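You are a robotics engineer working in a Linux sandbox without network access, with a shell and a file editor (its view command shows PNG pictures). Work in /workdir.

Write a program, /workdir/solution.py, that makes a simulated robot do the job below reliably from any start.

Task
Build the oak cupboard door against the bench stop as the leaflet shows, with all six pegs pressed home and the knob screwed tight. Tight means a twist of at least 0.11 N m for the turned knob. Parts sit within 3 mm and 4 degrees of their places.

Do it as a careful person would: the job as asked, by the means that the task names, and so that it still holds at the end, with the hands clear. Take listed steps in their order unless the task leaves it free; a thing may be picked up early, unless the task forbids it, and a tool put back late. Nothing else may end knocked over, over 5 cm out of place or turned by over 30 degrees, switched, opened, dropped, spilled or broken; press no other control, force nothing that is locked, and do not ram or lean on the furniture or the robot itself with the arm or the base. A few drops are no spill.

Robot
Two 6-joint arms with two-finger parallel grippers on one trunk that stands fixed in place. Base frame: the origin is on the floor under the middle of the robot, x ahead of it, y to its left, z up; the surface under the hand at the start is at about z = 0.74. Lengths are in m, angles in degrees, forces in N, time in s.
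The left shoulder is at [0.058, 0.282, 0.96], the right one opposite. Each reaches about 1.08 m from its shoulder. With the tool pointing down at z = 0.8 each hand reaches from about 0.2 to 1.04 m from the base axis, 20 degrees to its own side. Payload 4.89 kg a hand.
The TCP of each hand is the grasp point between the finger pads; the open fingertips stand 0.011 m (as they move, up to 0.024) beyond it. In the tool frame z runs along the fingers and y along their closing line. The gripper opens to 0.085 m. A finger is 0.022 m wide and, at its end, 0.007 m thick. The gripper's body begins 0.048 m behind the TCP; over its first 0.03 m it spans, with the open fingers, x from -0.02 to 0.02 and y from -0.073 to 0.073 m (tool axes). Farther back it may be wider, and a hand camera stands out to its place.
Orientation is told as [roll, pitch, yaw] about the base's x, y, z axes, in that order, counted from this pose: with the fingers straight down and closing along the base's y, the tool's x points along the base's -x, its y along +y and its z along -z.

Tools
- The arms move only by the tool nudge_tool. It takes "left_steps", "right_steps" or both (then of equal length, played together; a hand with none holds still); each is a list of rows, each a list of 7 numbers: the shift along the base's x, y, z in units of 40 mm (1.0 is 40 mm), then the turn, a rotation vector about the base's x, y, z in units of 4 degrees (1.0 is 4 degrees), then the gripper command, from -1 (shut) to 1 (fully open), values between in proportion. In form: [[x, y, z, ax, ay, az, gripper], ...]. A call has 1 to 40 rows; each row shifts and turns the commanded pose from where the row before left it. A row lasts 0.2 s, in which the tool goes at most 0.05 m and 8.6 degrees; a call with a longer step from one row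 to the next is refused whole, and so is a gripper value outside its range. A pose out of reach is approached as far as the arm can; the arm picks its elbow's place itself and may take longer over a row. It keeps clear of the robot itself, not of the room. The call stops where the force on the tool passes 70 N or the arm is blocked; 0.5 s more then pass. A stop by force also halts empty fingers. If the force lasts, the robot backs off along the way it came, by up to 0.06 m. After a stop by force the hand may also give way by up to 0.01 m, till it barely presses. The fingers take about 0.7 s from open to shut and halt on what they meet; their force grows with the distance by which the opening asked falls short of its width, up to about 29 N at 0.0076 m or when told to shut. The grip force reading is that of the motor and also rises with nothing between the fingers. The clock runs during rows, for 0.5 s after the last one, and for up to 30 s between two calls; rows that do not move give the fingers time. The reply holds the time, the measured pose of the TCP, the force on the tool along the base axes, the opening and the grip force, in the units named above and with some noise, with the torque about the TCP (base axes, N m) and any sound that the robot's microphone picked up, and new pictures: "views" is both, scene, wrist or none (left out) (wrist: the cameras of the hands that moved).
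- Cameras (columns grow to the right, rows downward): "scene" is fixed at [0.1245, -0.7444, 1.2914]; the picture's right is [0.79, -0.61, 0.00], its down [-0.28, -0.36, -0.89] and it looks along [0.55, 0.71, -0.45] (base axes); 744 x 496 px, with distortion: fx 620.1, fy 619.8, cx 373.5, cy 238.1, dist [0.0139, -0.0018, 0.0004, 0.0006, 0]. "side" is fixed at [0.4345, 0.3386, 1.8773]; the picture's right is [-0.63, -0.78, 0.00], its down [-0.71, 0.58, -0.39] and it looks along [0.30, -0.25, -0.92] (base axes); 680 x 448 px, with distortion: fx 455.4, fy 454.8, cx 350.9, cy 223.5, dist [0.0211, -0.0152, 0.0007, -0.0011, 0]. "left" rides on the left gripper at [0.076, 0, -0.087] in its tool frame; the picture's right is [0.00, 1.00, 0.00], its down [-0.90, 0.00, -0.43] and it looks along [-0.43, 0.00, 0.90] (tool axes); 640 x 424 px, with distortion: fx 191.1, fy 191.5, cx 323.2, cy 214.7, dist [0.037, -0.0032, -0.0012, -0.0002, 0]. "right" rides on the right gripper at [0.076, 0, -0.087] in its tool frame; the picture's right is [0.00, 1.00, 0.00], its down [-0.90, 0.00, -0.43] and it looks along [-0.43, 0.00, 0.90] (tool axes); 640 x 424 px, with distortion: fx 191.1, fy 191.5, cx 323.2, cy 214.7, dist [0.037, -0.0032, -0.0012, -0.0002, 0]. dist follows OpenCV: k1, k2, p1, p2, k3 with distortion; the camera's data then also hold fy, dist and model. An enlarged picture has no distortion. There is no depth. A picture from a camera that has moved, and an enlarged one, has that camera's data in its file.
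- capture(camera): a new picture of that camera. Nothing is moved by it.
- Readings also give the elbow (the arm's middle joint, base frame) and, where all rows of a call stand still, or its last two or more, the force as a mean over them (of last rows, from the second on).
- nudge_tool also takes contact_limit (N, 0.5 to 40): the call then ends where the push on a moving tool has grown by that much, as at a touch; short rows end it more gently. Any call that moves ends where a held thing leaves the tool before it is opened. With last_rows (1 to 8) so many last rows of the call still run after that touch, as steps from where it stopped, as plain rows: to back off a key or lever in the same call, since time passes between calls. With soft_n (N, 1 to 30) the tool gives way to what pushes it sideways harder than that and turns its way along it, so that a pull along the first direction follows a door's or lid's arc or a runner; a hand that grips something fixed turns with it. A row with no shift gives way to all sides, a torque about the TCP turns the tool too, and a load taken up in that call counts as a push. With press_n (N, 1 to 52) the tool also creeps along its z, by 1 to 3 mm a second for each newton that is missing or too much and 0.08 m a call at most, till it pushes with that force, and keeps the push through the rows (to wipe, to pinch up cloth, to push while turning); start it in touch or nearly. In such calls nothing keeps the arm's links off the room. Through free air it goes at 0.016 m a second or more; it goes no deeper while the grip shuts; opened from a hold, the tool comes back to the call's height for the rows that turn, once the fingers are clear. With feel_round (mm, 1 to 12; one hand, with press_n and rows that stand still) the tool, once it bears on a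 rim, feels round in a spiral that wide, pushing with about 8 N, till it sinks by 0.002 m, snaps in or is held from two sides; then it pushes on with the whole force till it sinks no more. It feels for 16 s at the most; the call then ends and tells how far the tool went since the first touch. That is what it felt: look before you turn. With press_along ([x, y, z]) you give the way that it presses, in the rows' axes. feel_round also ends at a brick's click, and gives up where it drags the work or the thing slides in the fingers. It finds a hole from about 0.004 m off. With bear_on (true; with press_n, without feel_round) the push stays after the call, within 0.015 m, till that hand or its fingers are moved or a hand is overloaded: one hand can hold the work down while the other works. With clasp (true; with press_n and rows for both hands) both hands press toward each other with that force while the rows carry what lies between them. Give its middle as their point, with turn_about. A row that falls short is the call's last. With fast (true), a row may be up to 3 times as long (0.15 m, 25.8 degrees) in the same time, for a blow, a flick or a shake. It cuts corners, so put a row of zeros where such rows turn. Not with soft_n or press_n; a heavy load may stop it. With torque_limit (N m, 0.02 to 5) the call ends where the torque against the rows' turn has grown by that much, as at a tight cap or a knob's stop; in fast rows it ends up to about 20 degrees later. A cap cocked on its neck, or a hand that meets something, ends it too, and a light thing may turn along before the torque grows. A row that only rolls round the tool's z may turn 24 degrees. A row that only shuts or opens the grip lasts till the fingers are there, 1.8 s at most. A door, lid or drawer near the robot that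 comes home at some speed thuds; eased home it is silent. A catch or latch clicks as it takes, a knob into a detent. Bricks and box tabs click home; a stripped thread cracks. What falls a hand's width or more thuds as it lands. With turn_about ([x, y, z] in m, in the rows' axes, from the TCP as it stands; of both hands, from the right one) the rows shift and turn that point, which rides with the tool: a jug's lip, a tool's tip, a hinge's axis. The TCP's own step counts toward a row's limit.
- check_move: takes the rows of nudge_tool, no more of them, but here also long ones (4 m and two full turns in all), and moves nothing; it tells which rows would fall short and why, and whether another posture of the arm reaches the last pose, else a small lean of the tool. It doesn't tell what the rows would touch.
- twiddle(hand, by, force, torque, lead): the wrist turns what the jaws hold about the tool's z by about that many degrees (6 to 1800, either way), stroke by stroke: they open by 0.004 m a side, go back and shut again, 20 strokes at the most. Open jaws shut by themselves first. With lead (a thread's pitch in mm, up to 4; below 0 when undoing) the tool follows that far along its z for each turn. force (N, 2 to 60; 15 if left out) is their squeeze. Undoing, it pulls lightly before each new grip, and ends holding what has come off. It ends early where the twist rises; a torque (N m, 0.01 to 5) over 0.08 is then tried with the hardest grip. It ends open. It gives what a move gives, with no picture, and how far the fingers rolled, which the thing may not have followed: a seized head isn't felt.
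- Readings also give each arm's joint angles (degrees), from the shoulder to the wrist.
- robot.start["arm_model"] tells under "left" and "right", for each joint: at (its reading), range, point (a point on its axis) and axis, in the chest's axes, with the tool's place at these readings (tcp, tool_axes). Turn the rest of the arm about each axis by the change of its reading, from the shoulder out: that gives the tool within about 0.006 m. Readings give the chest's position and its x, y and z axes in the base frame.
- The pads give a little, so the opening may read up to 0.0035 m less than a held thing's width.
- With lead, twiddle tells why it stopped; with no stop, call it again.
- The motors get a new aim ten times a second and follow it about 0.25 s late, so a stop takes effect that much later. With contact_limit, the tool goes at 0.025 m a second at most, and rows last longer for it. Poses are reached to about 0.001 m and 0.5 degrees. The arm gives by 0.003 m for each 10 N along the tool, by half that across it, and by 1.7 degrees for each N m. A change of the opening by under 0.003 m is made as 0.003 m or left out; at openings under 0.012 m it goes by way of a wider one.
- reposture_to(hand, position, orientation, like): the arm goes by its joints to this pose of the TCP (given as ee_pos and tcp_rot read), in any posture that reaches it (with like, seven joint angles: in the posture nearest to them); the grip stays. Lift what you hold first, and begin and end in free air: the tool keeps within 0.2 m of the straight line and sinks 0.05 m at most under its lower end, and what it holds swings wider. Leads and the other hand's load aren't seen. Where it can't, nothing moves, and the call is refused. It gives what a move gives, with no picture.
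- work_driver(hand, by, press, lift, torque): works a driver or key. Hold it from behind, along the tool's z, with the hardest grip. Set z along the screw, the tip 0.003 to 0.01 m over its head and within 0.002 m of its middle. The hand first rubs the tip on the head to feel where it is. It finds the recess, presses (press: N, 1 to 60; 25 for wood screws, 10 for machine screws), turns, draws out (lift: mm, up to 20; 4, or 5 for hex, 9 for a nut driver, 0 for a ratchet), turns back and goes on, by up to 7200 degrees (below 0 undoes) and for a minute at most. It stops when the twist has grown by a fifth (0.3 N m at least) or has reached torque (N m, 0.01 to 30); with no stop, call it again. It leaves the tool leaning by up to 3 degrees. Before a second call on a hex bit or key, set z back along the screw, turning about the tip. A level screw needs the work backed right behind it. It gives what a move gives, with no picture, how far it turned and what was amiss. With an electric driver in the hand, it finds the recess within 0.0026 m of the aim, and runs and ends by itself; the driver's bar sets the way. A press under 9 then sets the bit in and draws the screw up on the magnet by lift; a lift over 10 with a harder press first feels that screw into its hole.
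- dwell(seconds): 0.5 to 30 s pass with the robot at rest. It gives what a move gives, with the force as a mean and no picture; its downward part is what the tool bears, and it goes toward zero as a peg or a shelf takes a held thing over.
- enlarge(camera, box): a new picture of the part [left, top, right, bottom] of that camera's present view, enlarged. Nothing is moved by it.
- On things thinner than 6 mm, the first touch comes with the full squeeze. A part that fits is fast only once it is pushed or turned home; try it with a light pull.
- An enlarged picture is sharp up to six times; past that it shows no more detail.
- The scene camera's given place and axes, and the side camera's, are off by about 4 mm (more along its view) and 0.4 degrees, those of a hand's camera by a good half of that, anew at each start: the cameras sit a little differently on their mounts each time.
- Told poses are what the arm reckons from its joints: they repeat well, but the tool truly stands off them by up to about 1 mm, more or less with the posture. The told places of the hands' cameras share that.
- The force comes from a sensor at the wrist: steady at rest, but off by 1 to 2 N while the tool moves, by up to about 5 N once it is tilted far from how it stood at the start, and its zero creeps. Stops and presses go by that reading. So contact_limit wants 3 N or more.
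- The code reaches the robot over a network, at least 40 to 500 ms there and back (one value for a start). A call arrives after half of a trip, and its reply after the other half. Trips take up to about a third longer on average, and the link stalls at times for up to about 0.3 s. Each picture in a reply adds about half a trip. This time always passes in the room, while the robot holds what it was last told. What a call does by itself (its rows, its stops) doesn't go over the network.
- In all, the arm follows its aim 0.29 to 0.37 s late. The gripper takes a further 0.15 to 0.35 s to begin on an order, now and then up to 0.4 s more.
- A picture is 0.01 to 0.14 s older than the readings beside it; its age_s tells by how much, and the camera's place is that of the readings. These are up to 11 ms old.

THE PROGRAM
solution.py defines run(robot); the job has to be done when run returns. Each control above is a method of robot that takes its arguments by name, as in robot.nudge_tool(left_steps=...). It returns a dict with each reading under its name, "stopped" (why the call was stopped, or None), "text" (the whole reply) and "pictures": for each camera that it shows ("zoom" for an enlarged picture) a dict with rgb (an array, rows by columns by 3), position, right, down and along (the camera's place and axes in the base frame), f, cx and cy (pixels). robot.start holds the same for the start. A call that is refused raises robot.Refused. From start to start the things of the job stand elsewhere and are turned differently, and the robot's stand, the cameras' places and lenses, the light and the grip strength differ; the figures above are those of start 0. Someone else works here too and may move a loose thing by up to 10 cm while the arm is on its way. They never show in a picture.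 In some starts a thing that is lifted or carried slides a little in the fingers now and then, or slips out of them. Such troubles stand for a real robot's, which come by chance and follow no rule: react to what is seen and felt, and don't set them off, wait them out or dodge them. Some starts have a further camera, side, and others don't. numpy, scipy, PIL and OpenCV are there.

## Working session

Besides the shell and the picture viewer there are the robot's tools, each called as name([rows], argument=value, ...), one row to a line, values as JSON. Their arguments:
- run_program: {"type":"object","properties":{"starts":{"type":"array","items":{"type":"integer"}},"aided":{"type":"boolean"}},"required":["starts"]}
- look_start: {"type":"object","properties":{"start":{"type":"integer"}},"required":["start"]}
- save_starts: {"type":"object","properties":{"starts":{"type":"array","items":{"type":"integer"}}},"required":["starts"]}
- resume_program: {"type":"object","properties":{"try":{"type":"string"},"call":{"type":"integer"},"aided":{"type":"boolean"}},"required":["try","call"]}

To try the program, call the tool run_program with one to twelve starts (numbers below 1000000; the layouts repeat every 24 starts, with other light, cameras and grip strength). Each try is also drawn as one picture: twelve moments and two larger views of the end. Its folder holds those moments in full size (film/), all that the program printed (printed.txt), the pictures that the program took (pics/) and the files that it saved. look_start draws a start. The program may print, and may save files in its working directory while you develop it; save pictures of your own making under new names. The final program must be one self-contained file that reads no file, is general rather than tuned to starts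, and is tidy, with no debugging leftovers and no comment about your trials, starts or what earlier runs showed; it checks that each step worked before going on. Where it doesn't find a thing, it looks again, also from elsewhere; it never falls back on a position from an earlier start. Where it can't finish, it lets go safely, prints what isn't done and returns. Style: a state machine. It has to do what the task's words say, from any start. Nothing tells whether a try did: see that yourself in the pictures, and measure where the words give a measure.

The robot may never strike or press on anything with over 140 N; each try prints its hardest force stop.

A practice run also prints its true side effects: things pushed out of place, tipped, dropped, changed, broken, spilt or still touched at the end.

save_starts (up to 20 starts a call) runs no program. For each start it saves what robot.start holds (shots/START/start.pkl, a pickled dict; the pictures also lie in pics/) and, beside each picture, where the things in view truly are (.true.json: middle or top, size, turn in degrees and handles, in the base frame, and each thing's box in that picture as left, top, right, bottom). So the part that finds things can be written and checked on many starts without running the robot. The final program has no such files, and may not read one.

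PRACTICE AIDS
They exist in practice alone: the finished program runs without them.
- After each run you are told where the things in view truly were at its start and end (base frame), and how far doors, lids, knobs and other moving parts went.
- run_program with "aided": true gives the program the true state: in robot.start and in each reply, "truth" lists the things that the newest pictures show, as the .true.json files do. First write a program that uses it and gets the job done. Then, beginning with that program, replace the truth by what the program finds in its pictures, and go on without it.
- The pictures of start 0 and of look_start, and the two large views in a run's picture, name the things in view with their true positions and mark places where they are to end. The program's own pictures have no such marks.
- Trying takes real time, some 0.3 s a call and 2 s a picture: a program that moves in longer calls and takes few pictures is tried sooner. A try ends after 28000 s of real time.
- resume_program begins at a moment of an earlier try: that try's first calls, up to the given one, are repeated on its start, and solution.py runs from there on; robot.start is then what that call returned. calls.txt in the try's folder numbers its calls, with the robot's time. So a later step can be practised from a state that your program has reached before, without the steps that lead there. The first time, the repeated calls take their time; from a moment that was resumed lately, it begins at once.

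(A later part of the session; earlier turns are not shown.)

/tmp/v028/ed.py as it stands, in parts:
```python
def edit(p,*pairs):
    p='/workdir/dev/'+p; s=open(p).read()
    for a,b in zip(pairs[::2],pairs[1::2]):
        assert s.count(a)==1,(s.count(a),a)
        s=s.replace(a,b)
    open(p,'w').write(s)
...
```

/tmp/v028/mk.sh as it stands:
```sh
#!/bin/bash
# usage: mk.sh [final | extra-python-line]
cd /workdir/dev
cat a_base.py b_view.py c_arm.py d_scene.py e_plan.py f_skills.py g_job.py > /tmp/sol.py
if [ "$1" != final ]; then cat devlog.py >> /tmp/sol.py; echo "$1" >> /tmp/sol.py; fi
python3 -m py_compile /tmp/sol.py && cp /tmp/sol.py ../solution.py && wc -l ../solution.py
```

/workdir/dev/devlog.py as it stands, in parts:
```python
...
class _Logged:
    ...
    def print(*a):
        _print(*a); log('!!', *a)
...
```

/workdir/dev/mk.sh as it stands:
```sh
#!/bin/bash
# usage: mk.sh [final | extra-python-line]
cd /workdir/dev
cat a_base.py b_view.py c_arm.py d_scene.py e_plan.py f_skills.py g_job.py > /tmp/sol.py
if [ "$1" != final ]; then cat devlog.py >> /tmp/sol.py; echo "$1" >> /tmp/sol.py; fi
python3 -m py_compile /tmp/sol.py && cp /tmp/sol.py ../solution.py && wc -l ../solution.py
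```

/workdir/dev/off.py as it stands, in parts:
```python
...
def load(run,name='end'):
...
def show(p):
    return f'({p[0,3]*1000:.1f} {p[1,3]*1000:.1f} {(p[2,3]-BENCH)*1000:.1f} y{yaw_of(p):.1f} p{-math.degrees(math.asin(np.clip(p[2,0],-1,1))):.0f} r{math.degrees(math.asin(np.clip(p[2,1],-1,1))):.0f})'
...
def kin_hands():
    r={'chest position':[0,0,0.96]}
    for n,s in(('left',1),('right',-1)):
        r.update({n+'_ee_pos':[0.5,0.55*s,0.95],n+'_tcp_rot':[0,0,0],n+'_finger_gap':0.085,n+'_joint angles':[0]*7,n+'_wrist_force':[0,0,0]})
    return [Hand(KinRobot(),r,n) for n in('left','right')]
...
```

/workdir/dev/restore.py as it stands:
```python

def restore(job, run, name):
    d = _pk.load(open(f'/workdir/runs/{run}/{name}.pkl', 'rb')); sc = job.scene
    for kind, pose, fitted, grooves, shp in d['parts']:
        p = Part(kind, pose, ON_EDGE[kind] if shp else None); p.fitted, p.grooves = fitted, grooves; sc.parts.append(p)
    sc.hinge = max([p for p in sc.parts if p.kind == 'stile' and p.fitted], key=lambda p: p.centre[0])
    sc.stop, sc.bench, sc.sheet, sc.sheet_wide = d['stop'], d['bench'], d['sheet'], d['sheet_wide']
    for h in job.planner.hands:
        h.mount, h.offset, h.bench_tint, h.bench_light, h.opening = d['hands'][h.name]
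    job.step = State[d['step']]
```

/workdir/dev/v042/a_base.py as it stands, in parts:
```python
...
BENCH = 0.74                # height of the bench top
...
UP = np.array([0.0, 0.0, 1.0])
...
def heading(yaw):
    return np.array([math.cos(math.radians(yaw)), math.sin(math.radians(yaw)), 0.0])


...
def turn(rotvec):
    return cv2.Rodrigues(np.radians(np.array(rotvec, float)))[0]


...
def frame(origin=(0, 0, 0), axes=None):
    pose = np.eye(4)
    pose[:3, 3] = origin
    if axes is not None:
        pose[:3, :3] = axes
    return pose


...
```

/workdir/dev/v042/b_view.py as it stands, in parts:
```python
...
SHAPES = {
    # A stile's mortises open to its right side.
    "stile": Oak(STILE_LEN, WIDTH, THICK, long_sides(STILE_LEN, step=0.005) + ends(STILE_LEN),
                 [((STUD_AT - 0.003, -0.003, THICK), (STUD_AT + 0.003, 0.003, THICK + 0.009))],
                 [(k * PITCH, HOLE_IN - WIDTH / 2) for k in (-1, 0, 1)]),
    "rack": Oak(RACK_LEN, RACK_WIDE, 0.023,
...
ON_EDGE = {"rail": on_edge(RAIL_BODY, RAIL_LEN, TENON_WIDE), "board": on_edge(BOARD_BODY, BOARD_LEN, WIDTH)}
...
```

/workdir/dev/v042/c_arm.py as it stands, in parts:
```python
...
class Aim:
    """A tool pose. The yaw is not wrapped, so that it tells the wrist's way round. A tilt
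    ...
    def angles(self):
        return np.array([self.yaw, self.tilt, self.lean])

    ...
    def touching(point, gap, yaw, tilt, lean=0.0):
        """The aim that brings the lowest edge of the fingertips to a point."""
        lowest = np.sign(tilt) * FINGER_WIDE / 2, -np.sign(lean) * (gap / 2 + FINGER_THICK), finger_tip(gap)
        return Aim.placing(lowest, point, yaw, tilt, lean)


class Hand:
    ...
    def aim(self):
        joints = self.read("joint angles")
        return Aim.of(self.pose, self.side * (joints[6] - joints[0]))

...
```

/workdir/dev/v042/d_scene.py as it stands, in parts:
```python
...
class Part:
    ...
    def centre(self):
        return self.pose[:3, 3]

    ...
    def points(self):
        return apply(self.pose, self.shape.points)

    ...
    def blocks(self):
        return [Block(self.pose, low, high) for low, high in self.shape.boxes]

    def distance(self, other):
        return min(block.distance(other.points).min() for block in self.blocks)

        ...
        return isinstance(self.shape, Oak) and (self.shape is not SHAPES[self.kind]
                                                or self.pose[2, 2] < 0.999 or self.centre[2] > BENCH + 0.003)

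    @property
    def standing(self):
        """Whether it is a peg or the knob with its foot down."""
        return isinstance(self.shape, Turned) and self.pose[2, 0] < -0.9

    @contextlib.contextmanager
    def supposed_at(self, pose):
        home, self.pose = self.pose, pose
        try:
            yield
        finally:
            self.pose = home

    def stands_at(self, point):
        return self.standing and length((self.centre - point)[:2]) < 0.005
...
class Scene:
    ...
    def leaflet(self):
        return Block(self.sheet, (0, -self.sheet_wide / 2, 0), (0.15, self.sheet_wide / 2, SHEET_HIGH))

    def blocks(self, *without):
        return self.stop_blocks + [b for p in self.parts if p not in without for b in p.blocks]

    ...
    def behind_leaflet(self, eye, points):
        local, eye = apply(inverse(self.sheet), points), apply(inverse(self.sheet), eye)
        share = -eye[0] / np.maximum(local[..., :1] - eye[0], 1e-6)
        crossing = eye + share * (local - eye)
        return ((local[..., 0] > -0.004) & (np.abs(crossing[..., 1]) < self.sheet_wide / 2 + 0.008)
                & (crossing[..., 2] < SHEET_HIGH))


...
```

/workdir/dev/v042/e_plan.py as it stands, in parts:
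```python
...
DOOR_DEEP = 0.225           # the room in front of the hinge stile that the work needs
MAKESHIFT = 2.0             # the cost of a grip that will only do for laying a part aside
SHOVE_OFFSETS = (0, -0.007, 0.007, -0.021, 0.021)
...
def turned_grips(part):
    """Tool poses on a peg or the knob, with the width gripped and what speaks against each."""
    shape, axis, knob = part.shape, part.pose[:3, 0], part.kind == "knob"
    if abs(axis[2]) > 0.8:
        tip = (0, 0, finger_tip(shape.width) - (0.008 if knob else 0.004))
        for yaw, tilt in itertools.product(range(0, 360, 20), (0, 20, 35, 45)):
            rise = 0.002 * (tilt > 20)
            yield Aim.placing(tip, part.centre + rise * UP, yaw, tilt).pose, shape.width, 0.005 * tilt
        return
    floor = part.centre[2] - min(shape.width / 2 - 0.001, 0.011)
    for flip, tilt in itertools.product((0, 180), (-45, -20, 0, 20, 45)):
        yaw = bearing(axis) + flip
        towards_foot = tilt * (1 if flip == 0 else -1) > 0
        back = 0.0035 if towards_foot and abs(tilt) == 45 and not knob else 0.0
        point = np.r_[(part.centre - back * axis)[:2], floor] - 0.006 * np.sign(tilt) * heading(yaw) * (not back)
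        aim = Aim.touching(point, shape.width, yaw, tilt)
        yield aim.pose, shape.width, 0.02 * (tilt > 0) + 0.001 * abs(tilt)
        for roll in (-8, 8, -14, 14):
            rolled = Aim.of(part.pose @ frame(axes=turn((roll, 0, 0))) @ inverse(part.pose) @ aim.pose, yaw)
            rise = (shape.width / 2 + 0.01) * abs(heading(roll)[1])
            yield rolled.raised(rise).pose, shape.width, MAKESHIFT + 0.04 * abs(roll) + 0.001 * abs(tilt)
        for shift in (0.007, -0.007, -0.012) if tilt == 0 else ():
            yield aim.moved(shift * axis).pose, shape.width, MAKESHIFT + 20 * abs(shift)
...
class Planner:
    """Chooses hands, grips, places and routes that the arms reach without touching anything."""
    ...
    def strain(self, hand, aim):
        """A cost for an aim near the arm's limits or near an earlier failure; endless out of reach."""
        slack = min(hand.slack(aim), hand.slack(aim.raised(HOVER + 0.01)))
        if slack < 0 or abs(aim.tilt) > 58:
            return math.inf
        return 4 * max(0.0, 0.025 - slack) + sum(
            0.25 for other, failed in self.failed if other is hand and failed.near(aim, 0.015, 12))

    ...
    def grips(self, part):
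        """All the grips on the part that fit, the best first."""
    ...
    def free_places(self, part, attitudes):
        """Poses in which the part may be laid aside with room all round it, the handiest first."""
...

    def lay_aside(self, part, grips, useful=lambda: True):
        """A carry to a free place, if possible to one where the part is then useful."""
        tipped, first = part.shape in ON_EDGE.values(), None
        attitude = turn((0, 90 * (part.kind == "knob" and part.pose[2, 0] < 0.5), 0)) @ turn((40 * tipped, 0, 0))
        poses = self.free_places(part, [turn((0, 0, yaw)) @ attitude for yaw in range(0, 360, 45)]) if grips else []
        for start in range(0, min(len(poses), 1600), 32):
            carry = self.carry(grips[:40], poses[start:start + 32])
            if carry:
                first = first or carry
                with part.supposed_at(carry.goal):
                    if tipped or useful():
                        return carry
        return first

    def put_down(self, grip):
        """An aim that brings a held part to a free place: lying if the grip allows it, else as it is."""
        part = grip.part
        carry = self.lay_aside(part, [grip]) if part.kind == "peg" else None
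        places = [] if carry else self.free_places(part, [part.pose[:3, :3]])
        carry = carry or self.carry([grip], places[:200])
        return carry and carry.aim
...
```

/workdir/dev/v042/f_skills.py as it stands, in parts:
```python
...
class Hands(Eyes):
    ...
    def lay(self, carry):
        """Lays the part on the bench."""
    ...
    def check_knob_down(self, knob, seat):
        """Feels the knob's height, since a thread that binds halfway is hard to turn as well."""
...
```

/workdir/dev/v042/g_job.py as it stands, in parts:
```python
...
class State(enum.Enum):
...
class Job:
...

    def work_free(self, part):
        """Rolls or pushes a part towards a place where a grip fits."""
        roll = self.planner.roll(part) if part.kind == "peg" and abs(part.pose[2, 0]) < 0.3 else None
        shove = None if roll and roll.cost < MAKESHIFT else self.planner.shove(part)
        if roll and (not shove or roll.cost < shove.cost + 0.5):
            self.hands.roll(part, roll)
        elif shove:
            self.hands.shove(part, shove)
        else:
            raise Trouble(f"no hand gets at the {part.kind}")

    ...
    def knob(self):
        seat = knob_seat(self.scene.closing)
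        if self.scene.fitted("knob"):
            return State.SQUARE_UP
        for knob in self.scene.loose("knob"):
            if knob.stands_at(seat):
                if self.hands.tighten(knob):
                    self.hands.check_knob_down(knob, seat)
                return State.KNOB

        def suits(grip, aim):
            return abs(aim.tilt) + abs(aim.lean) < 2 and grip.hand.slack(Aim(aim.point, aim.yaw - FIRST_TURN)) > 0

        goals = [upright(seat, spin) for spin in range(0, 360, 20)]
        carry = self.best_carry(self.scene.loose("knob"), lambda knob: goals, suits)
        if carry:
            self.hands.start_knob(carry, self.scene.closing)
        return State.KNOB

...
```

```bash
cd /workdir/dev; cat > t13.py <<'EOF'
from off import *
import json
sc,H,d=load('036_start62')
print([ (p.kind,show(p.pose)) for p in sc.parts if p.kind in('knob','stile')])
knob=[p for p in sc.parts if p.kind=='knob'][0]; knob.fitted=False
hands=kin_hands(); pl=Planner(sc,hands)
S=SHAPES['knob']; print(S.crown,S.foot,S.width)
for name,pose in (('inverted',frame((0.5,-0.29,BENCH-S.crown),turn((0,-90,0)))),('lying',frame((0.5,-0.29,BENCH+.0138),turn((0,0,30)))),
                  ('lying20',frame((0.5,-0.29,BENCH+.0138),turn((0,0,30))@turn((0,21,0))))):
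    knob.pose=pose; t=time.time(); g=pl.grips(knob); print(name,len(g),[(x.hand.name,round(x.aim.yaw),round(x.aim.tilt),round(x.aim.lean),round(x.cost,2)) for x in g[:4]],time.time()-t)
    c=pl.lay_aside(knob,g); print('  aside',c and (show(c.goal),c.grip.aim.angles.round(),c.aim.angles.round(),c.cost))
EOF
python3 t13.py; grep -n "class Aim" -A62 c_arm.py | cut -d- -f2-; grep -n "def finger_tip" -A5 *.py | head -8; grep -l "knob" ../runs/*/printed.txt | xargs grep -h "knob" | sort | uniq -c | sort -rn | head -20
```

```text
[('stile', '(879.7 -48.4 0.0 y-90.2 p-0 r0)'), ('stile', '(717.8 -47.2 0.0 y89.9 p-0 r0)'), ('knob', '(717.7 -109.8 40.9 y-0.1 p90 r0)')]
-0.0093 0.02 0.0276
inverted 196 [('right', 0, 0, 0, np.float64(0.06)), ('right', 20, 0, 0, np.float64(0.07)), ('right', -20, 0, 0, np.float64(0.07)), ('right', 40, 0, 0, np.float64(0.08))] 0.17058277130126953
  aside None
lying 148 [('right', 30, 0, 0, np.float64(0.07)), ('right', 30, -20, 0, np.float64(0.09)), ('right', -150, 0, 0, np.float64(0.11)), ('right', 30, -45, 0, np.float64(0.12))] 0.1384890079498291
  aside None
lying20 148 [('right', 30, 0, 0, np.float64(0.07)), ('right', 30, -20, 0, np.float64(0.09)), ('right', -150, 0, 0, np.float64(0.11)), ('right', 30, -45, 0, np.float64(0.12))] 0.137373685836792
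  aside ('(640.0 -290.0 20.0 y45.0 p90 r0)', array([30., 20.,  0.]), array([ 45., -49.,   0.]), np.float64(0.23421857031123314))
10:class Aim:
    """A tool pose. The yaw is not wrapped, so that it tells the wrist's way round. A tilt
    points the fingers away from the camera's side, a lean along their closing line."""

    def __init__(self, point, yaw=0.0, tilt=0.0, lean=0.0):
        self.point = np.array(point, float)
        self.yaw, self.tilt, self.lean = float(yaw), float(tilt), float(lean)

    @property
    def angles(self):
        return np.array([self.yaw, self.tilt, self.lean])

    def axes(self):
        return turn((0, 0, self.yaw)) @ turn((0, -self.tilt, 0)) @ turn((self.lean, 0, 0)) @ FINGERS_DOWN

    @property
    def pose(self):
        return frame(self.point, self.axes)

    def moved(self, shift):
        return Aim(self.point + shift, *self.angles)

    def raised(self, height):
        """Moved up as steeply as the plane of the finger pads allows."""
        return self.moved(height * unit(UP - self.axes[2, 1] * self.axes[:, 1]))

    def towards(self, other, share):
        return Aim(self.point + share * (other.point - self.point),
                   *(self.angles + share * (other.angles - self.angles)))

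    def near(self, other, distance, angle):
        return length(self.point - other.point) < distance and length(self.angles - other.angles) < angle

    @staticmethod
    def of(pose, near_yaw):
        axes = pose[:3, :3] @ FINGERS_DOWN
        return Aim(pose[:3, 3], near_yaw + wrap(bearing(axes[:, 0]) - near_yaw),
                   math.degrees(math.asin(np.clip(axes[2, 0], -1, 1))), bearing(axes[2, :0:-1]))

    @staticmethod
    def placing(local, point, *angles):
        """The aim that brings a point of the tool frame to a point of the room."""
        return Aim(np.asarray(point) - Aim((0, 0, 0), *angles).axes @ local, *angles)

    @staticmethod
    def touching(point, gap, yaw, tilt, lean=0.0):
        """The aim that brings the lowest edge of the fingertips to a point."""
        lowest = np.sign(tilt) * FINGER_WIDE / 2, -np.sign(lean) * (gap / 2 + FINGER_THICK), finger_tip(gap)
        return Aim.placing(lowest, point, yaw, tilt, lean)


class Hand:
    """One arm with its gripper and camera."""

    def __init__(self, robot, readings, name):
        self.robot, self.readings, self.name = robot, readings, name
        self.side = 1 if name == "left" else -1
        self.base = np.array(readings["chest position"]) + (0.06, 0.42 * self.side, 0)
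        self.parking = Aim((0.5, 0.55 * self.side, 0.95))
        self.mount = np.zeros(6)            # how the camera sits off its told place
        self.offset = np.zeros(3)           # how the tool stands off its told place
        self.bench_tint = self.bench_light = None
b_view.py:6:def finger_tip(gap):
b_view.py-7-    """How far the fingertips stand beyond the TCP at this opening."""
b_view.py-8-    return math.sqrt(0.058 ** 2 - (gap / 2 - 0.006) ** 2) - 0.0341
b_view.py-9-
b_view.py-10-
b_view.py-11-class View:
      8 the knob screwed tight: the knob was pushed aside and has to be looked for
      6 the knob screwed tight: the stile is not where it was
      6 Not done: the pegs in the closing stile; the knob screwed tight; the door against the stop
      3 the knob screwed tight: the knob has slid in the fingers
      2 Not done: the knob screwed tight; the door against the stop
      2 Not done: the closing stile on the rails; the pegs in the closing stile; the knob screwed tight; the door against the stop
      1 zoom knob_6 1147.6 324.1 -233.9 [269, 254, 376, 325] ['stopped', 'text', '6.01 times; it has an f, cx and cy of its own'] real 0.8
      1 the rails in the hinge stile: the fingers missed the knob
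      1 the knob screwed tight: the way in was not found
      1 the knob screwed tight: the knob is not where it was
      1 the knob screwed tight: the knob has not caught its thread
      1 Not done: the rails in the hinge stile; the pegs in the hinge stile; the boards in their grooves; the closing stile on the rails; the pegs in the closing stile; the knob screwed tight; the door against the stop
      1 Not done: the pegs in the hinge stile; the boards in their grooves; the closing stile on the rails; the pegs in the closing stile; the knob screwed tight; the door against the stop
      1 Looking again for: knob
```

```bash
cd /workdir/dev; cat > /tmp/e.py <<'EOF'
from ed import edit
edit('d_scene.py', '''    @contextlib.contextmanager
    def supposed_at''', '''    @property
    def upside_down(self):
        """Whether it is a peg or the knob with its crown down."""
        return isinstance(self.shape, Turned) and self.pose[2, 0] > 0.8

    @contextlib.contextmanager
    def supposed_at''')
edit('e_plan.py', '''    if abs(axis[2]) > 0.8:
        tip =''', '''    if part.upside_down:
        under = part.centre + (shape.crown + 0.001) * UP
        for yaw, tilt in itertools.product(range(0, 360, 20), (45, -45)):
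            yield Aim.touching(under, shape.width, yaw, tilt).pose, shape.width, 0.0
        return
    if axis[2] < -0.8:
        tip =''')
edit('e_plan.py', '''    floor = part.centre[2] - min(shape.width / 2 - 0.001, 0.011)
''', '''    floor, lead = part.centre[2] - shape.width / 2 + 0.001, 0.002 if knob else 0.006
''')
edit('e_plan.py', '''floor] - 0.006 * np.sign(tilt) * heading(yaw) * (not back)''', '''floor] - lead * np.sign(tilt) * heading(yaw) * (not back)''')
edit('e_plan.py', '''        """A carry to a free place, if possible to one where the part is then useful."""
        tipped, first = part.shape in ON_EDGE.values(), None
        attitude = turn((0, 90 * (part.kind == "knob" and part.pose[2, 0] < 0.5), 0)) @ turn((40 * tipped, 0, 0))
        poses =''', '''        """A carry to a free place, if possible to one where the part is then useful. A part on its edge
        is tipped onto its face, one on its crown is laid on its side, and a lying knob is stood up."""
        tipped, first = part.shape in ON_EDGE.values(), None
        attitude = turn((0, 90 * (part.kind == "knob"), 0)) @ turn((40 * tipped, 0, 0))
        if part.upside_down and grips:
            attitude = Aim(part.centre, 0, -grips[0].aim.tilt).axes @ grips[0].held[:3, :3]
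        grips = [grip for grip in grips if -attitude[2] @ grip.held[2, :3] > heading(MOST_TILT)[0]]
        poses =''')
edit('e_plan.py', '''                    if tipped or useful():''', '''                    if halfway or useful():''')
edit('e_plan.py', '''        tipped, first = part.shape in ON_EDGE.values(), None
''', '''        tipped = part.shape in ON_EDGE.values()
        halfway, first = tipped or part.upside_down, None
''')
edit('e_plan.py', '''abs(aim.tilt) > 58:''', '''abs(aim.tilt) > MOST_TILT:''')
edit('e_plan.py', '''MAKESHIFT = 2.0 ''', '''MOST_TILT = 58
MAKESHIFT = 2.0 ''')
EOF
PYTHONPATH=. python3 /tmp/e.py; sed -i "s/036_start62/036_start70/" t13.py; cat >> t13.py <<'EOF'
print('--- chain')
rng=np.random.default_rng(0); bad=0
for k in range(30):
    x,y=rng.uniform(.42,.95),rng.uniform(-.55,.55)
    knob.pose=frame((x,y,BENCH-S.crown),turn(rng.normal(0,3,3))@turn((0,0,rng.uniform(0,360)))@turn((0,-90,0)))
    if min(b.distance(knob.points).min() for b in (*sc.blocks(knob),sc.leaflet))<0.002: continue
    out=[]; t=time.time()
    for step in range(2):
        c=pl.lay_aside(knob,pl.grips(knob))
        out.append(c and (c.grip.hand.name[0],c.grip.aim.angles.round().tolist(),c.aim.angles.round().tolist(),round(c.goal[2,0],2)))
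        if not c: bad+=1; break
        knob.pose=c.goal
    if k<8 or not c: print(round(x,2),round(y,2),out,round(time.time()-t,1))
print('bad',bad)
EOF
python3 t13.py; python3 - <<'EOF'
from off import *
print(SHAPES['peg'].width/2-0.001)
EOF
```

```text
[('stile', '(731.4 -98.2 0.0 y-90.0 p-0 r0)'), ('stile', '(569.6 -97.8 0.0 y90.1 p-0 r0)'), ('knob', '(568.3 -158.3 41.1 y-0.2 p90 r0)')]
-0.0093 0.02 0.0276
inverted 68 [('right', 0, -45, 0, np.float64(0.06)), ('right', -20, -45, 0, np.float64(0.07)), ('right', 20, -45, 0, np.float64(0.07)), ('right', -40, -45, 0, np.float64(0.07))] 0.15774917602539062
  aside ('(520.0 -330.0 13.1 y135.0 p-0 r0)', array([  0., -45.,   0.]), array([-45.,  45.,   0.]), np.float64(0.09278399360402431))
lying 134 [('right', 30, 0, 0, np.float64(0.07)), ('right', 30, -20, 0, np.float64(0.09)), ('right', -150, 0, 0, np.float64(0.11)), ('right', 30, -45, 0, np.float64(0.12))] 0.26816606521606445
  aside None
lying20 134 [('right', 30, 0, 0, np.float64(0.07)), ('right', 30, -20, 0, np.float64(0.09)), ('right', -150, 0, 0, np.float64(0.11)), ('right', 30, -45, 0, np.float64(0.12))] 0.26503658294677734
  aside ('(500.0 -330.0 20.0 y45.0 p90 r0)', array([30., 20.,  0.]), array([ 45., -49.,   0.]), np.float64(0.15860478831665875))
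--- chain
0.87 -0.51 [('r', [-0.0, 45.0, 0.0], [-90.0, -45.0, 0.0], np.float64(0.04)), ('r', [94.0, -45.0, 0.0], [103.0, 47.0, 0.0], np.float64(-1.0))] 0.4
0.78 -0.12 [('l', [-180.0, -45.0, 0.0], [-45.0, 45.0, 0.0], np.float64(-0.03)), ('r', [-45.0, -45.0, 0.0], [-23.0, 43.0, 0.0], np.float64(-1.0))] 0.6
0.68 0.43 [('l', [-0.0, 45.0, 0.0], [0.0, -45.0, -0.0], np.float64(-0.08)), ('l', [-3.0, 45.0, 0.0], [22.0, -41.0, -0.0], np.float64(-1.0))] 0.4
bad 0
0.0056
```

```bash
cd /workdir/dev; cat > /tmp/e.py <<'EOF'
from ed import edit
edit('e_plan.py', '''    def lay_aside(self, part, grips, useful=lambda: True):
        """A carry to a free place, if possible to one where the part is then useful. A part on its edge
        is tipped onto its face, one on its crown is laid on its side, and a lying knob is stood up."""
        tipped = part.shape in ON_EDGE.values()
        halfway, first = tipped or part.upside_down, None
        attitude = turn((0, 90 * (part.kind == "knob"), 0)) @ turn((40 * tipped, 0, 0))
        if part.upside_down and grips:
            attitude = Aim(part.centre, 0, -grips[0].aim.tilt).axes @ grips[0].held[:3, :3]
        grips = [grip for grip in grips if -attitude[2] @ grip.held[2, :3] > heading(MOST_TILT)[0]]
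        poses = self.free_places(part, [turn((0, 0, yaw)) @ attitude for yaw in range(0, 360, 45)]) if grips else []
''', '''    def lay_aside(self, part, grips, useful=lambda: True):
        """A carry to a free place, if possible to one where the part is then useful. A part on its edge
        is tipped onto its face, and one on its crown is laid on its side."""
        if part.upside_down and grips:
            attitude = Aim(part.centre, 0, -grips[0].aim.tilt).axes @ grips[0].held[:3, :3]
        elif part.shape in ON_EDGE.values():
            return self.carry_aside(part, grips, turn((40, 0, 0)))
        else:
            attitude = turn((0, 90 * (part.kind == "knob" and part.standing), 0))
        return self.carry_aside(part, grips, attitude, useful)

    def stand_up(self, knob):
        """A carry that leaves a fallen knob standing on a free place."""
        return self.carry_aside(knob, self.grips(knob), turn((0, 90, 0)))

    def carry_aside(self, part, grips, attitude, useful=lambda: True):
        """A carry that leaves the part on a free place in that attitude, with any yaw."""
        grips, first = [grip for grip in grips if -attitude[2] @ grip.held[2, :3] > heading(MOST_TILT)[0]], None
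        poses = self.free_places(part, [turn((0, 0, yaw)) @ attitude for yaw in range(0, 360, 45)]) if grips else []
''')
edit('e_plan.py', '''                    if halfway or useful():''', '''                    if useful():''')
edit('g_job.py', '''                    self.hands.check_knob_down(knob, seat)
                return State.KNOB
''', '''                    self.hands.check_knob_down(knob, seat)
                return State.KNOB
            if not knob.standing:
                self.stand_up(knob)
                return State.KNOB
''')
edit('g_job.py', '''    def work_free(self, part):''', '''    def stand_up(self, knob):
        """Stands a fallen knob on its foot, or else lays it where that can be done."""
        carry = self.planner.stand_up(knob)
        if carry:
            self.hands.lay(carry)
        else:
            self.lay_aside(knob, lambda: self.planner.stand_up(knob))

    def work_free(self, part):''')
EOF
PYTHONPATH=. python3 /tmp/e.py; cat > t13.py <<'EOF'
from off import *
sc,H,d=load('036_start70')
knob=[p for p in sc.parts if p.kind=='knob'][0]; knob.fitted=False
hands=kin_hands(); pl=Planner(sc,hands); S=SHAPES['knob']
rng=np.random.default_rng(0); res=collections.Counter()
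for k in range(150):
    x,y=rng.uniform(.42,1.0),rng.uniform(-.6,.6); kind=('inv','ly','ly21')[k%3]
    ax=turn(rng.normal(0,2,3))@turn((0,0,rng.uniform(0,360)))@turn((0,{'inv':-90,'ly':0,'ly21':21}[kind],0))
    knob.pose=frame((x,y,BENCH-(S.points@ax.T)[:,2].min()),ax)
    if min(b.distance(knob.points).min() for b in sc.blocks(knob))<0.002 or sc.behind_leaflet(np.array([x,y,2.]),knob.centre[None])[0] or sc.leaflet.distance(knob.centre)<.02: continue
    t=time.time(); n=0
    while not knob.standing and n<4:
        c=pl.stand_up(knob) or pl.lay_aside(knob,pl.grips(knob),lambda:pl.stand_up(knob)); n+=1
        if not c: break
        knob.pose=c.goal
    res[kind,n,bool(knob.standing)]+=1
    if not knob.standing or time.time()-t>8: print(kind,round(x,2),round(y,2),n,len(pl.grips(knob)),round(time.time()-t,1))
print(sorted(res.items()))
EOF
timeout 500 python3 t13.py
```

```text
ly 0.88 -0.33 1 0 0.2
ly21 0.83 -0.32 1 0 0.3
[(('inv', 2, True), 37), (('ly', 1, False), 1), (('ly', 1, True), 27), (('ly', 2, True), 3), (('ly21', 1, False), 1), (('ly21', 1, True), 29), (('ly21', 2, True), 5)]
```

```bash
cd /workdir/dev; ./mk.sh ""; sed -n 70,100p devlog.py
```

```text
2335 ../solution.py
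                log('STATE', name, f'real {_tm.time() - _L[0].t0:.0f}')
                if job.scene.stop is not None: job.dump(f'j{_L[0].n:04d}')
                if name == globals().get('STOP_AT') or (name == 'rails' and globals().get('STOP_AT') == 'grooves' and all(len(r.grooves) == 2 for r in job.scene.loose('rail'))): return State.DONE
                return fn(job)
            setattr(Job, name, wrapped)
    for name in ('reach', 'lay', 'stand_peg', 'start_knob'):
        def wr(s, x, *a, fn=getattr(Hands, name), name=name):
            g = x if name == 'reach' else x.grip
            log(name, g.part.kind, g.hand.name, _show(g.part.pose), 'aim', np.round(g.aim.angles).tolist(), f'gap {g.gap:.3f} cost {x.cost:.2f}', '' if name == 'reach' else f'to {_show(x.goal)} {np.round(x.aim.angles).tolist()}')
            return fn(s, x, *a)
        setattr(Hands, name, wr)
    for name in ("roll", "shove"):
        def wr2(s, part, x, fn=getattr(Hands, name), name=name):
            log(name, part.kind, x.hand.name, _show(part.pose), "aim", np.round(x.aim.angles).tolist(), "shift", np.round(x.shift * 1000).tolist(), f"cost {x.cost:.2f}"); return fn(s, part, x)
        setattr(Hands, name, wr2)
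    sg = Eyes.sees_groove
    def sgr(s, rail, side):
        r = sg(s, rail, side); log('groove', _show(rail.pose), side, r); return r
    Eyes.sees_groove = sgr
def run(robot):
    _L[0] = _Logged(robot); box = [None]; _hooks(box)
    try:
        _run(_L[0])
    except Exception:
        log(_tb.format_exc()); raise
    finally:
        log(f'END real {_tm.time() - _L[0].t0:.0f}')
        if box[0]: box[0].dump('end')
```

run_program(starts=[500062])

```text
start 500062: the program ran to its end; ended at 1007 s after 448 calls; force stops 0; side effects: none; picture: runs/044_start500062/film.png
truly, at the start (base frame, m): closing stile middle [0.445, -0.063, 0.755], turned 86.0 degrees; end rail middle [0.538, 0.216, 0.75], turned -109.0 degrees; middle rail middle [0.538, -0.052, 0.75], turned 12.0 degrees; end rail middle [0.649, 0.368, 0.75], turned 96.0 degrees; tongued board middle [0.585, -0.213, 0.75], turned -90.0 degrees; tongued board middle [0.456, -0.431, 0.75], turned 175.0 degrees; tongued board middle [0.513, -0.314, 0.75], turned -68.0 degrees; tongued board middle [0.588, -0.474, 0.75], turned -73.0 degrees; tongued board middle [0.642, -0.331, 0.75], turned -71.0 degrees; tongued board middle [0.823, -0.453, 0.75], turned -69.0 degrees; joint peg middle [0.679, 0.235, 0.762], turned -90.0 degrees; joint peg middle [0.679, 0.19, 0.762], turned -90.0 degrees; joint peg middle [0.666, -0.004, 0.747], turned 9.0 degrees; joint peg middle [0.833, 0.293, 0.747], turned 10.0 degrees; joint peg middle [0.831, 0.2, 0.747], turned 35.0 degrees; joint peg middle [0.665, 0.044, 0.747], turned -107.0 degrees
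truly, at the end (base frame, m): closing stile middle [0.569, -0.1, 0.755], turned 90.0 degrees; end rail middle [0.65, 0.025, 0.75], turned -90.0 degrees; middle rail middle [0.65, -0.1, 0.75], turned 90.0 degrees; end rail middle [0.65, -0.225, 0.75], turned 90.0 degrees; tongued board middle [0.65, -0.037, 0.75], turned -90.0 degrees; tongued board middle [0.649, -0.162, 0.75], turned 90.0 degrees; tongued board middle [0.689, -0.162, 0.75], turned -90.0 degrees; tongued board middle [0.609, -0.162, 0.75], turned -90.0 degrees; tongued board middle [0.69, -0.037, 0.75], turned -90.0 degrees; tongued board middle [0.61, -0.037, 0.75], turned -90.0 degrees; joint peg middle [0.726, 0.024, 0.76], turned -112.0 degrees; joint peg middle [0.726, -0.101, 0.76], turned -107.0 degrees; joint peg middle [0.574, -0.1, 0.76], turned 19.0 degrees; joint peg middle [0.574, -0.225, 0.76], turned 23.0 degrees; joint peg middle [0.726, -0.226, 0.76], turned 81.0 degrees; joint peg middle [0.574, 0.025, 0.76], turned -127.0 degrees
The door is built.
```

```bash
cd /workdir/dev; grep -n "STATE knob" -A2 ../runs/044_start500062/trace.txt | cut -c1-150 | head -8; python3 - <<'EOF'
import pickle,glob
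for f in sorted(glob.glob('/workdir/runs/044_start500062/j*.pkl'))[-9:]:
    d=pickle.load(open(f,'rb')); print(f[-9:],d['step'],sum(p[2] for p in d['parts']))
EOF
```

```text
666:>> STATE knob real 831
667->> start_knob knob right (720.4 -322.1 20.0 y0.0 p90 r0) aim [0.0, 0.0, 0.0] gap 0.039 cost 0.18 to (569.5 -163.0 41.0 y0.0 p90 r0) [0.0, 0.0, 0.0
668->> reach knob right (720.4 -322.1 20.0 y0.0 p90 r0) aim [0.0, 0.0, 0.0] gap 0.039 cost 0.07 
--
686:>> STATE knob real 868
687->> reach knob right (567.9 -163.1 47.7 y0.0 p90 r0) aim [-140.0, 0.0, 0.0] gap 0.039 cost -0.10 
688-#429 enlarge {'camera': 'right', 'box': [236, 198, 412, 314]} (1.0s)
--
j0391.pkl CLOSING_PEGS 16
j0400.pkl CLOSING_PEGS 16
j0412.pkl CLOSING_PEGS 16
j0416.pkl KNOB 17
j0428.pkl KNOB 17
j0431.pkl KNOB 17
j0434.pkl KNOB 17
j0440.pkl SQUARE_UP 18
j0447.pkl SQUARE_UP 18
```

```bash
cd /workdir/dev; ./mk.sh "$(cat restore.py)
_init = Job.__init__
def _init2(job, robot):
    _init(job, robot); restore(job, '044_start500062', 'j0416')
Job.__init__ = _init2"
```

```text
2348 ../solution.py
```

resume_program(try="043_start500062", call=485)

```text
start 500062: the program ran to its end; ended at 1199 s after 86 calls; force stops 0; side effects: none; picture: runs/045_start500062/film.png
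truly, at the start (base frame, m): closing stile middle [0.445, -0.063, 0.755], turned 86.0 degrees; end rail middle [0.538, 0.216, 0.75], turned -109.0 degrees; middle rail middle [0.538, -0.052, 0.75], turned 12.0 degrees; end rail middle [0.649, 0.368, 0.75], turned 96.0 degrees; tongued board middle [0.585, -0.213, 0.75], turned -90.0 degrees; tongued board middle [0.456, -0.431, 0.75], turned 175.0 degrees; tongued board middle [0.513, -0.314, 0.75], turned -68.0 degrees; tongued board middle [0.588, -0.474, 0.75], turned -73.0 degrees; tongued board middle [0.642, -0.331, 0.75], turned -71.0 degrees; tongued board middle [0.823, -0.453, 0.75], turned -69.0 degrees; joint peg middle [0.679, 0.235, 0.762], turned -90.0 degrees; joint peg middle [0.679, 0.19, 0.762], turned -90.0 degrees; joint peg middle [0.666, -0.004, 0.747], turned 9.0 degrees; joint peg middle [0.833, 0.293, 0.747], turned 10.0 degrees; joint peg middle [0.831, 0.2, 0.747], turned 35.0 degrees; joint peg middle [0.665, 0.044, 0.747], turned -107.0 degrees
truly, at the end (base frame, m): closing stile middle [0.569, -0.1, 0.755], turned 90.0 degrees; end rail middle [0.65, 0.025, 0.75], turned -90.0 degrees; middle rail middle [0.65, -0.1, 0.75], turned 90.0 degrees; end rail middle [0.65, -0.225, 0.75], turned 90.0 degrees; tongued board middle [0.65, -0.037, 0.75], turned -90.0 degrees; tongued board middle [0.649, -0.162, 0.75], turned 90.0 degrees; tongued board middle [0.689, -0.163, 0.75], turned -90.0 degrees; tongued board middle [0.609, -0.162, 0.75], turned -90.0 degrees; tongued board middle [0.69, -0.038, 0.75], turned -90.0 degrees; tongued board middle [0.61, -0.037, 0.75], turned -90.0 degrees; joint peg middle [0.726, 0.025, 0.76], turned -91.0 degrees; joint peg middle [0.726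, -0.1, 0.76], turned -91.0 degrees; joint peg middle [0.574, -0.1, 0.76], turned 40.0 degrees; joint peg middle [0.574, -0.225, 0.76], turned -1.0 degrees; joint peg middle [0.574, 0.025, 0.76], turned 39.0 degrees; joint peg middle [0.726, -0.225, 0.76], turned 152.0 degrees
the knob screwed tight: the knob is not where it was
The door is built.
```

```bash
cd /workdir; grep -v "enlarge" runs/045_start500062/trace.txt | grep -v "^#[0-9]* nudge_tool {} L.* R" | cut -c1-230 | sed -n 1,75p
```

```text
>> STATE survey real 0
>> STATE map real 22
>> fit stile v 15 (731.5 -100.3 0.0 y-89.8 p-0 r0) d [0.2, -0.2, 0.0] b0.66 f1.00 h0.18 l0.89 r0.69
>> fit stile v 15 (569.4 -101.0 0.0 y90.2 p-0 r0) d [-0.2, -0.3, 0.0] b1.00 f0.84 h0.07 l0.97 r0.79
>> found 2.3s rack(699.4 189.6 0.0 y90.1 p-0 r0)0.92 knob(512.9 -303.9 9.4 y2.6 p-89 r-0)0.75 missing {}
>> STATE knob real 24
>> lay knob right (512.9 -303.9 9.4 y2.6 p-89 r-0) aim [0.0, -45.0, 0.0] gap 0.039 cost 0.09 to (500.0 -330.0 13.2 y135.0 p-1 r0) [-45.0, 45.0, 0.0]
>> reach knob right (512.9 -303.9 9.4 y2.6 p-89 r-0) aim [0.0, -45.0, 0.0] gap 0.039 cost 0.06 
#20 nudge_tool {} R n12 d[21.7, 246.1, -139.5] g-0.09 -> [0.5222, -0.304, 0.8106] [-0.1, 44.8, 0.0] F[-1.4, 0.0, -0.5] T[-0.04, -0.01, 0.0] gap 0.0392 t=937.1 (3.6s)
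>> fit knob v 21 (512.3 -304.0 9.4 y-3.8 p-89 r-0) d [-0.5, -0.1, 0.0] h0.65
#22 nudge_tool {'contact_limit': 4} R n3 d[-0.4, -1.3, -45.1] g-0.09 -> [0.5221, -0.3054, 0.7653] [-0.2, 44.9, -6.4] F[-1.2, 0.0, -0.4] T[-0.03, -0.01, 0.02] gap 0.0392 t=939.8 (1.7s)
#23 nudge_tool {} R n1 d[0.0, 0.0, 0.0] g-1.00 -> [0.5221, -0.3054, 0.7652] [-0.2, 44.9, -6.4] F[-0.9, 0.1, -0.1] T[-0.05, 0.03, 0.02] gap 0.0276 t=941.1 (1.1s)
#24 nudge_tool {} R n20 d[-32.2, -14.0, 26.6] g-1.00 -> [0.4902, -0.3193, 0.7917] [0.3, -45.0, -45.0] F[-2.2, 0.0, 2.9] T[0.14, -0.05, 0.18] gap 0.0276 t=945.9 (5.3s)
#25 nudge_tool {'contact_limit': 4} R n2 d[-0.1, -0.1, -33.9] g-1.00 -> [0.4907, -0.3194, 0.7648] [0.3, -45.0, -45.0] F[-1.6, 0.1, 3.3] T[0.13, 0.01, 0.16] gap 0.0276 t=948.0 STOP stopped in row 2 (right hand): the force on the to
#26 nudge_tool {} R n1 d[0.0, 0.0, 0.0] g-0.09 -> [0.4906, -0.3194, 0.7648] [0.3, -45.0, -45.0] F[-2.3, 0.4, 2.8] T[0.09, -0.05, 0.18] gap 0.0384 t=949.3 (1.3s)
>> fit knob v 27 (511.7 -332.4 13.2 y122.5 p-1 r0) d [10.9, -2.5, 0.0] h0.87
>> !! the knob screwed tight: the knob is not where it was
>> STATE recover real 42
#28 nudge_tool {} R n17 d[10.4, -231.3, 185.2] g1.00 -> [0.5005, -0.5506, 0.9497] [-0.1, 0.4, -0.2] F[-0.7, 1.1, 0.5] T[-0.18, -0.07, 0.0] gap 0.0852 t=953.6 (3.0s)
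>> STATE survey real 45
>> STATE map real 64
>> fit stile v 43 (731.6 -100.5 0.0 y-89.8 p-0 r0) d [0.2, -0.2, 0.0] b1.00 f1.00 h0.10 l0.89 r0.66
>> fit stile v 43 (569.3 -101.2 0.0 y90.1 p-0 r0) d [-0.2, 0.1, 0.0] b1.00 f0.83 h0.06 l0.96 r0.67
>> found 1.9s rack(699.6 189.6 0.0 y90.1 p-0 r0)1.00 knob(509.8 -325.6 14.8 y132.7 p-3 r-1)0.68 missing {}
>> STATE knob real 66
>> lay knob right (509.8 -325.6 14.8 y132.7 p-3 r-1) aim [-47.0, -45.0, 0.0] gap 0.039 cost 0.12 to (520.0 -330.0 20.0 y135.0 p90 r0) [-46.0, 48.0, -0.0]
>> reach knob right (509.8 -325.6 14.8 y132.7 p-3 r-1) aim [-47.0, -45.0, 0.0] gap 0.039 cost 0.12 
#48 nudge_tool {} R n14 d[17.3, 216.4, -138.6] g-0.09 -> [0.5182, -0.3347, 0.812] [0.1, 44.8, -47.3] F[-1.4, 0.8, 0.3] T[-0.14, -0.11, -0.02] gap 0.0392 t=978.4 (3.7s)
>> fit knob v 49 (508.9 -326.7 14.8 y131.1 p-3 r-1) d [-0.9, -1.1, 0.0] h1.00 s0.97
#50 nudge_tool {'contact_limit': 4} R n3 d[-1.1, -1.1, -45.2] g-0.09 -> [0.5169, -0.3353, 0.7664] [0.1, 44.8, -48.9] F[-0.6, 1.0, 0.6] T[-0.18, -0.04, 0.07] gap 0.0392 t=981.1 (1.9s)
#51 nudge_tool {} R n1 d[0.0, 0.0, 0.0] g-1.00 -> [0.5169, -0.3353, 0.7665] [0.1, 44.8, -48.9] F[-0.9, 0.6, 0.9] T[-0.15, -0.08, 0.01] gap 0.028 t=982.4 (1.1s)
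#52 nudge_tool {} R n19 d[-4.5, 13.4, 33.4] g-1.00 -> [0.5129, -0.3223, 0.8004] [0.1, -48.2, -45.8] F[-2.3, 0.0, 2.6] T[0.11, -0.05, 0.21] gap 0.0276 t=986.9 (5.2s)
#53 nudge_tool {'contact_limit': 4} R n2 d[-0.1, 0.1, -34.2] g-1.00 -> [0.5128, -0.3226, 0.7718] [0.1, -48.2, -45.8] F[-2.6, -0.1, 2.5] T[0.14, -0.09, 0.25] gap 0.0276 t=989.1 STOP stopped in row 2 (right hand): the force on the t
#54 nudge_tool {} R n1 d[0.0, 0.0, 0.0] g-0.09 -> [0.5127, -0.3227, 0.7719] [0.1, -48.2, -45.8] F[-2.5, 0.4, 3.0] T[0.12, -0.05, 0.21] gap 0.0388 t=990.4 (1.0s)
>> fit knob v 55 (522.7 -332.0 20.0 y135.0 p90 r0) d [2.5, -1.3, 0.0] h0.77 s0.95
>> STATE knob real 83
>> start_knob knob right (522.7 -332.0 20.0 y135.0 p90 r0) aim [-40.0, 0.0, 0.0] gap 0.039 cost 0.11 to (569.5 -163.7 41.0 y180.0 p90 r0) [5.0, 0.0, 0.0]
>> reach knob right (522.7 -332.0 20.0 y135.0 p90 r0) aim [-40.0, 0.0, 0.0] gap 0.039 cost 0.00 
#56 nudge_tool {} R n12 d[11.1, -10.0, 48.5] g-0.09 -> [0.5236, -0.3324, 0.8205] [-0.1, 0.1, -40.0] F[-0.7, 0.6, 0.6] T[-0.13, -0.08, -0.01] gap 0.0388 t=994.0 (2.3s)
>> fit knob v 57 (521.4 -331.2 20.0 y135.0 p90 r0) d [-1.4, 0.8, 0.0] h1.00
#58 nudge_tool {'contact_limit': 4} R n3 d[-1.3, 0.7, -45.0] g-0.09 -> [0.5228, -0.3317, 0.7754] [-0.1, 0.1, -40.0] F[-1.2, 0.8, 1.3] T[-0.12, -0.16, 0.0] gap 0.0388 t=996.6 (2.0s)
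#59 nudge_tool {} R n1 d[0.0, 0.0, 0.0] g-1.00 -> [0.5228, -0.3317, 0.7755] [-0.1, 0.1, -40.0] F[-0.7, 0.8, 1.6] T[-0.12, -0.09, 0.01] gap 0.0276 t=997.9 (1.4s)
#60 nudge_tool {} R n12 d[48.0, 167.4, 41.1] g-1.00 -> [0.5707, -0.1639, 0.8163] [0.0, -0.3, 5.0] F[-1.2, 0.4, 0.6] T[-0.1, -0.19, -0.01] gap 0.0276 t=1001.1 (3.9s)
>> fit knob v 61 (568.6 -163.4 61.4 y-172.1 p89 r0) d [-1.0, -0.2, 0.6] h0.97 s1.00
>> fit knob v 61 (568.7 -163.4 61.4 y-172.3 p89 r0) d [-0.9, -0.2, 0.6] h0.97 s1.00
>> fit knob v 61 (568.8 -163.4 60.5 y4.9 p83 r-1) d [-0.7, -0.2, -0.3] h1.00
>> fit stile v 62 (568.9 -100.6 0.4 y90.2 p-0 r0) d [-0.5, 0.6, 0.4] b1.00 f0.69 h0.00 l1.00 r0.53
#63 nudge_tool {} R n3 d[0.2, 0.2, -8.6] g-1.00 -> [0.5705, -0.1639, 0.808] [0.0, -0.3, 5.0] F[-1.2, 1.2, 1.5] T[-0.2, -0.16, 0.01] gap 0.0276 t=1002.7 (1.8s)
#64 nudge_tool {'contact_limit': 4} R n1 d[0.1, -0.0, -9.0] g-1.00 -> [0.5709, -0.1638, 0.8024] [0.0, -0.3, 5.0] F[-0.5, 0.7, 2.2] T[-0.13, -0.1, 0.0] gap 0.0276 t=1003.9 STOP stopped in row 1 (right hand): the force on the tool c
#65 nudge_tool {'torque_limit': 0.15} R n21 d[0.0, 0.0, -2.0] g-1.00 -> [0.5688, -0.1642, 0.8019] [0.1, 0.1, -134.8] F[-7.4, -2.3, 7.4] T[-0.19, 0.1, 0.02] gap 0.0276 t=1008.9 (18.2s)
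#66 nudge_tool {} R n1 d[0.0, 0.0, 0.0] g-0.09 -> [0.5687, -0.1642, 0.8019] [0.1, 0.1, -134.9] F[-0.6, 0.5, 1.0] T[-0.09, -0.11, -0.01] gap 0.0388 t=1010.6 (5.7s)
>> STATE knob real 123
>> reach knob right (567.7 -163.0 47.0 y0.0 p90 r0) aim [-140.0, 0.0, 0.0] gap 0.039 cost -0.10 
>> fit knob v 67 (569.7 -162.7 47.0 y0.0 p90 r0) d [2.0, 0.3, 0.0] h0.96 s1.00
#68 nudge_tool {'contact_limit': 4} R n1 d[2.1, 0.8, 0.5] g-0.09 -> [0.5722, -0.1629, 0.8011] [0.1, 0.1, -140.0] F[-0.7, 0.6, 1.3] T[-0.12, -0.11, 0.0] gap 0.0388 t=1012.0 (0.6s)
#69 twiddle {'hand': 'right', 'by': 1800, 'force': 15, 'torque': 0.18, 'lead': 1.0} -> [0.5688, -0.1623, 0.7999] [0.2, -0.8, -139.9] F[-0.6, 0.7, 0.5] T[-0.13, -0.1, 0.0] gap 0.0408 t=1075.7 || fingers rolled: 900.0 / strokes: 6 (
>> STATE knob real 251
>> reach knob right (569.7 -162.7 44.5 y0.0 p90 r0) aim [-140.0, 0.0, 0.0] gap 0.039 cost -0.10 
>> fit knob v 70 (569.0 -161.5 44.5 y0.0 p90 r0) d [-0.7, 1.2, 0.0] h0.98 s1.00
#71 nudge_tool {'contact_limit': 4} R n1 d[1.3, 0.1, -0.0] g-0.04 -> [0.5703, -0.1617, 0.8] [0.1, 0.1, -140.3] F[-0.8, 0.6, 1.2] T[-0.12, -0.14, 0.02] gap 0.0408 t=1077.2 (0.9s)
#72 twiddle {'hand': 'right', 'by': 1800, 'force': 15, 'torque': 0.18, 'lead': 1.0} -> [0.5691, -0.1612, 0.7992] [0.1, 0.3, -140.8] F[-0.3, 1.0, 1.2] T[-0.16, -0.06, 0.01] gap 0.04 t=1142.7 || fingers rolled: 900.0 / strokes: 6 (1
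>> STATE knob real 381
>> reach knob right (569.0 -161.5 42.0 y0.0 p90 r0) aim [-140.0, 0.0, 0.0] gap 0.039 cost -0.10 
>> fit knob v 73 (568.7 -160.7 42.0 y0.0 p90 r0) d [-0.4, 0.8, 0.0] h0.94 s0.88
#74 nudge_tool {'contact_limit': 4} R n1 d[0.7, -0.2, -1.8] g-0.06 -> [0.5693, -0.161, 0.7975] [0.0, -0.3, -139.8] F[-0.9, 0.9, 1.0] T[-0.15, -0.13, 0.01] gap 0.04 t=1144.2 (0.8s)
#75 twiddle {'hand': 'right', 'by': 1800, 'force': 15, 'torque': 0.18, 'lead': 1.0} -> [0.5702, -0.1605, 0.7976] [0.0, -0.3, -2.8] F[-1.0, 0.6, 0.8] T[-0.11, -0.14, 0.0] gap 0.0408 t=1180.0 STOP the twist at the wrist rose to the 
#76 nudge_tool {} R n4 d[-0.4, -0.9, 44.3] g-1.00 -> [0.569, -0.1618, 0.8416] [-0.2, 0.1, -0.1] F[-0.5, 0.8, 0.2] T[-0.13, -0.09, -0.02] gap 0.0 t=1181.5 (0.9s)
#77 nudge_tool {'contact_limit': 4} R n2 d[0.3, 0.1, -34.9] g-1.00 -> [0.5692, -0.1619, 0.8143] [-0.2, 0.1, -0.1] F[-0.9, 0.7, 2.1] T[-0.1, -0.16, 0.01] gap 0.0 t=1183.7 STOP stopped in row 2 (right hand): the force on the tool ch
#78 nudge_tool {} R n3 d[0.6, 0.5, 34.6] g-1.00 -> [0.5696, -0.1605, 0.8489] [0.3, -0.3, 0.2] F[-0.7, 1.2, 0.3] T[-0.2, -0.11, -0.02] gap 0.0 t=1185.0 (2.1s)
>> STATE knob real 454
>> STATE square_up real 454
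#79 nudge_tool {} R n6 d[-42.2, 59.1, -52.1] g0.18 -> [0.5278, -0.1017, 0.7966] [-0.1, -15.1, 0.3] F[-1.4, 1.3, 1.6] T[-0.24, -0.17, -0.02] gap 0.0496 t=1186.9 (1.3s)
#80 nudge_tool {'contact_limit': 4} R n2 d[-0.1, -0.1, -29.9] g0.18 -> [0.528, -0.1018, 0.7671] [0.0, -15.1, 0.3] F[-0.9, 1.3, 1.7] T[-0.22, -0.1, -0.05] gap 0.0496 t=1188.8 (1.3s)
#81 nudge_tool {'contact_limit': 12} R n2 d[22.3, 0.0, -0.1] g0.18 -> [0.5337, -0.1021, 0.7664] [-0.1, -14.9, 0.2] F[-2.4, 0.4, 1.3] T[-0.17, -0.07, -0.07] gap 0.0496 t=1190.2 STOP stopped in row 2 (right hand): the force on the t
#82 nudge_tool {'contact_limit': 30} R n2 d[37.9, 0.3, 0.4] g0.18 -> [0.5342, -0.1017, 0.7664] [-0.2, -13.8, 0.1] F[-3.8, 1.6, 2.1] T[-0.25, -0.15, -0.07] gap 0.0496 t=1191.6 STOP stopped in row 1 (right hand): the force on the to
```

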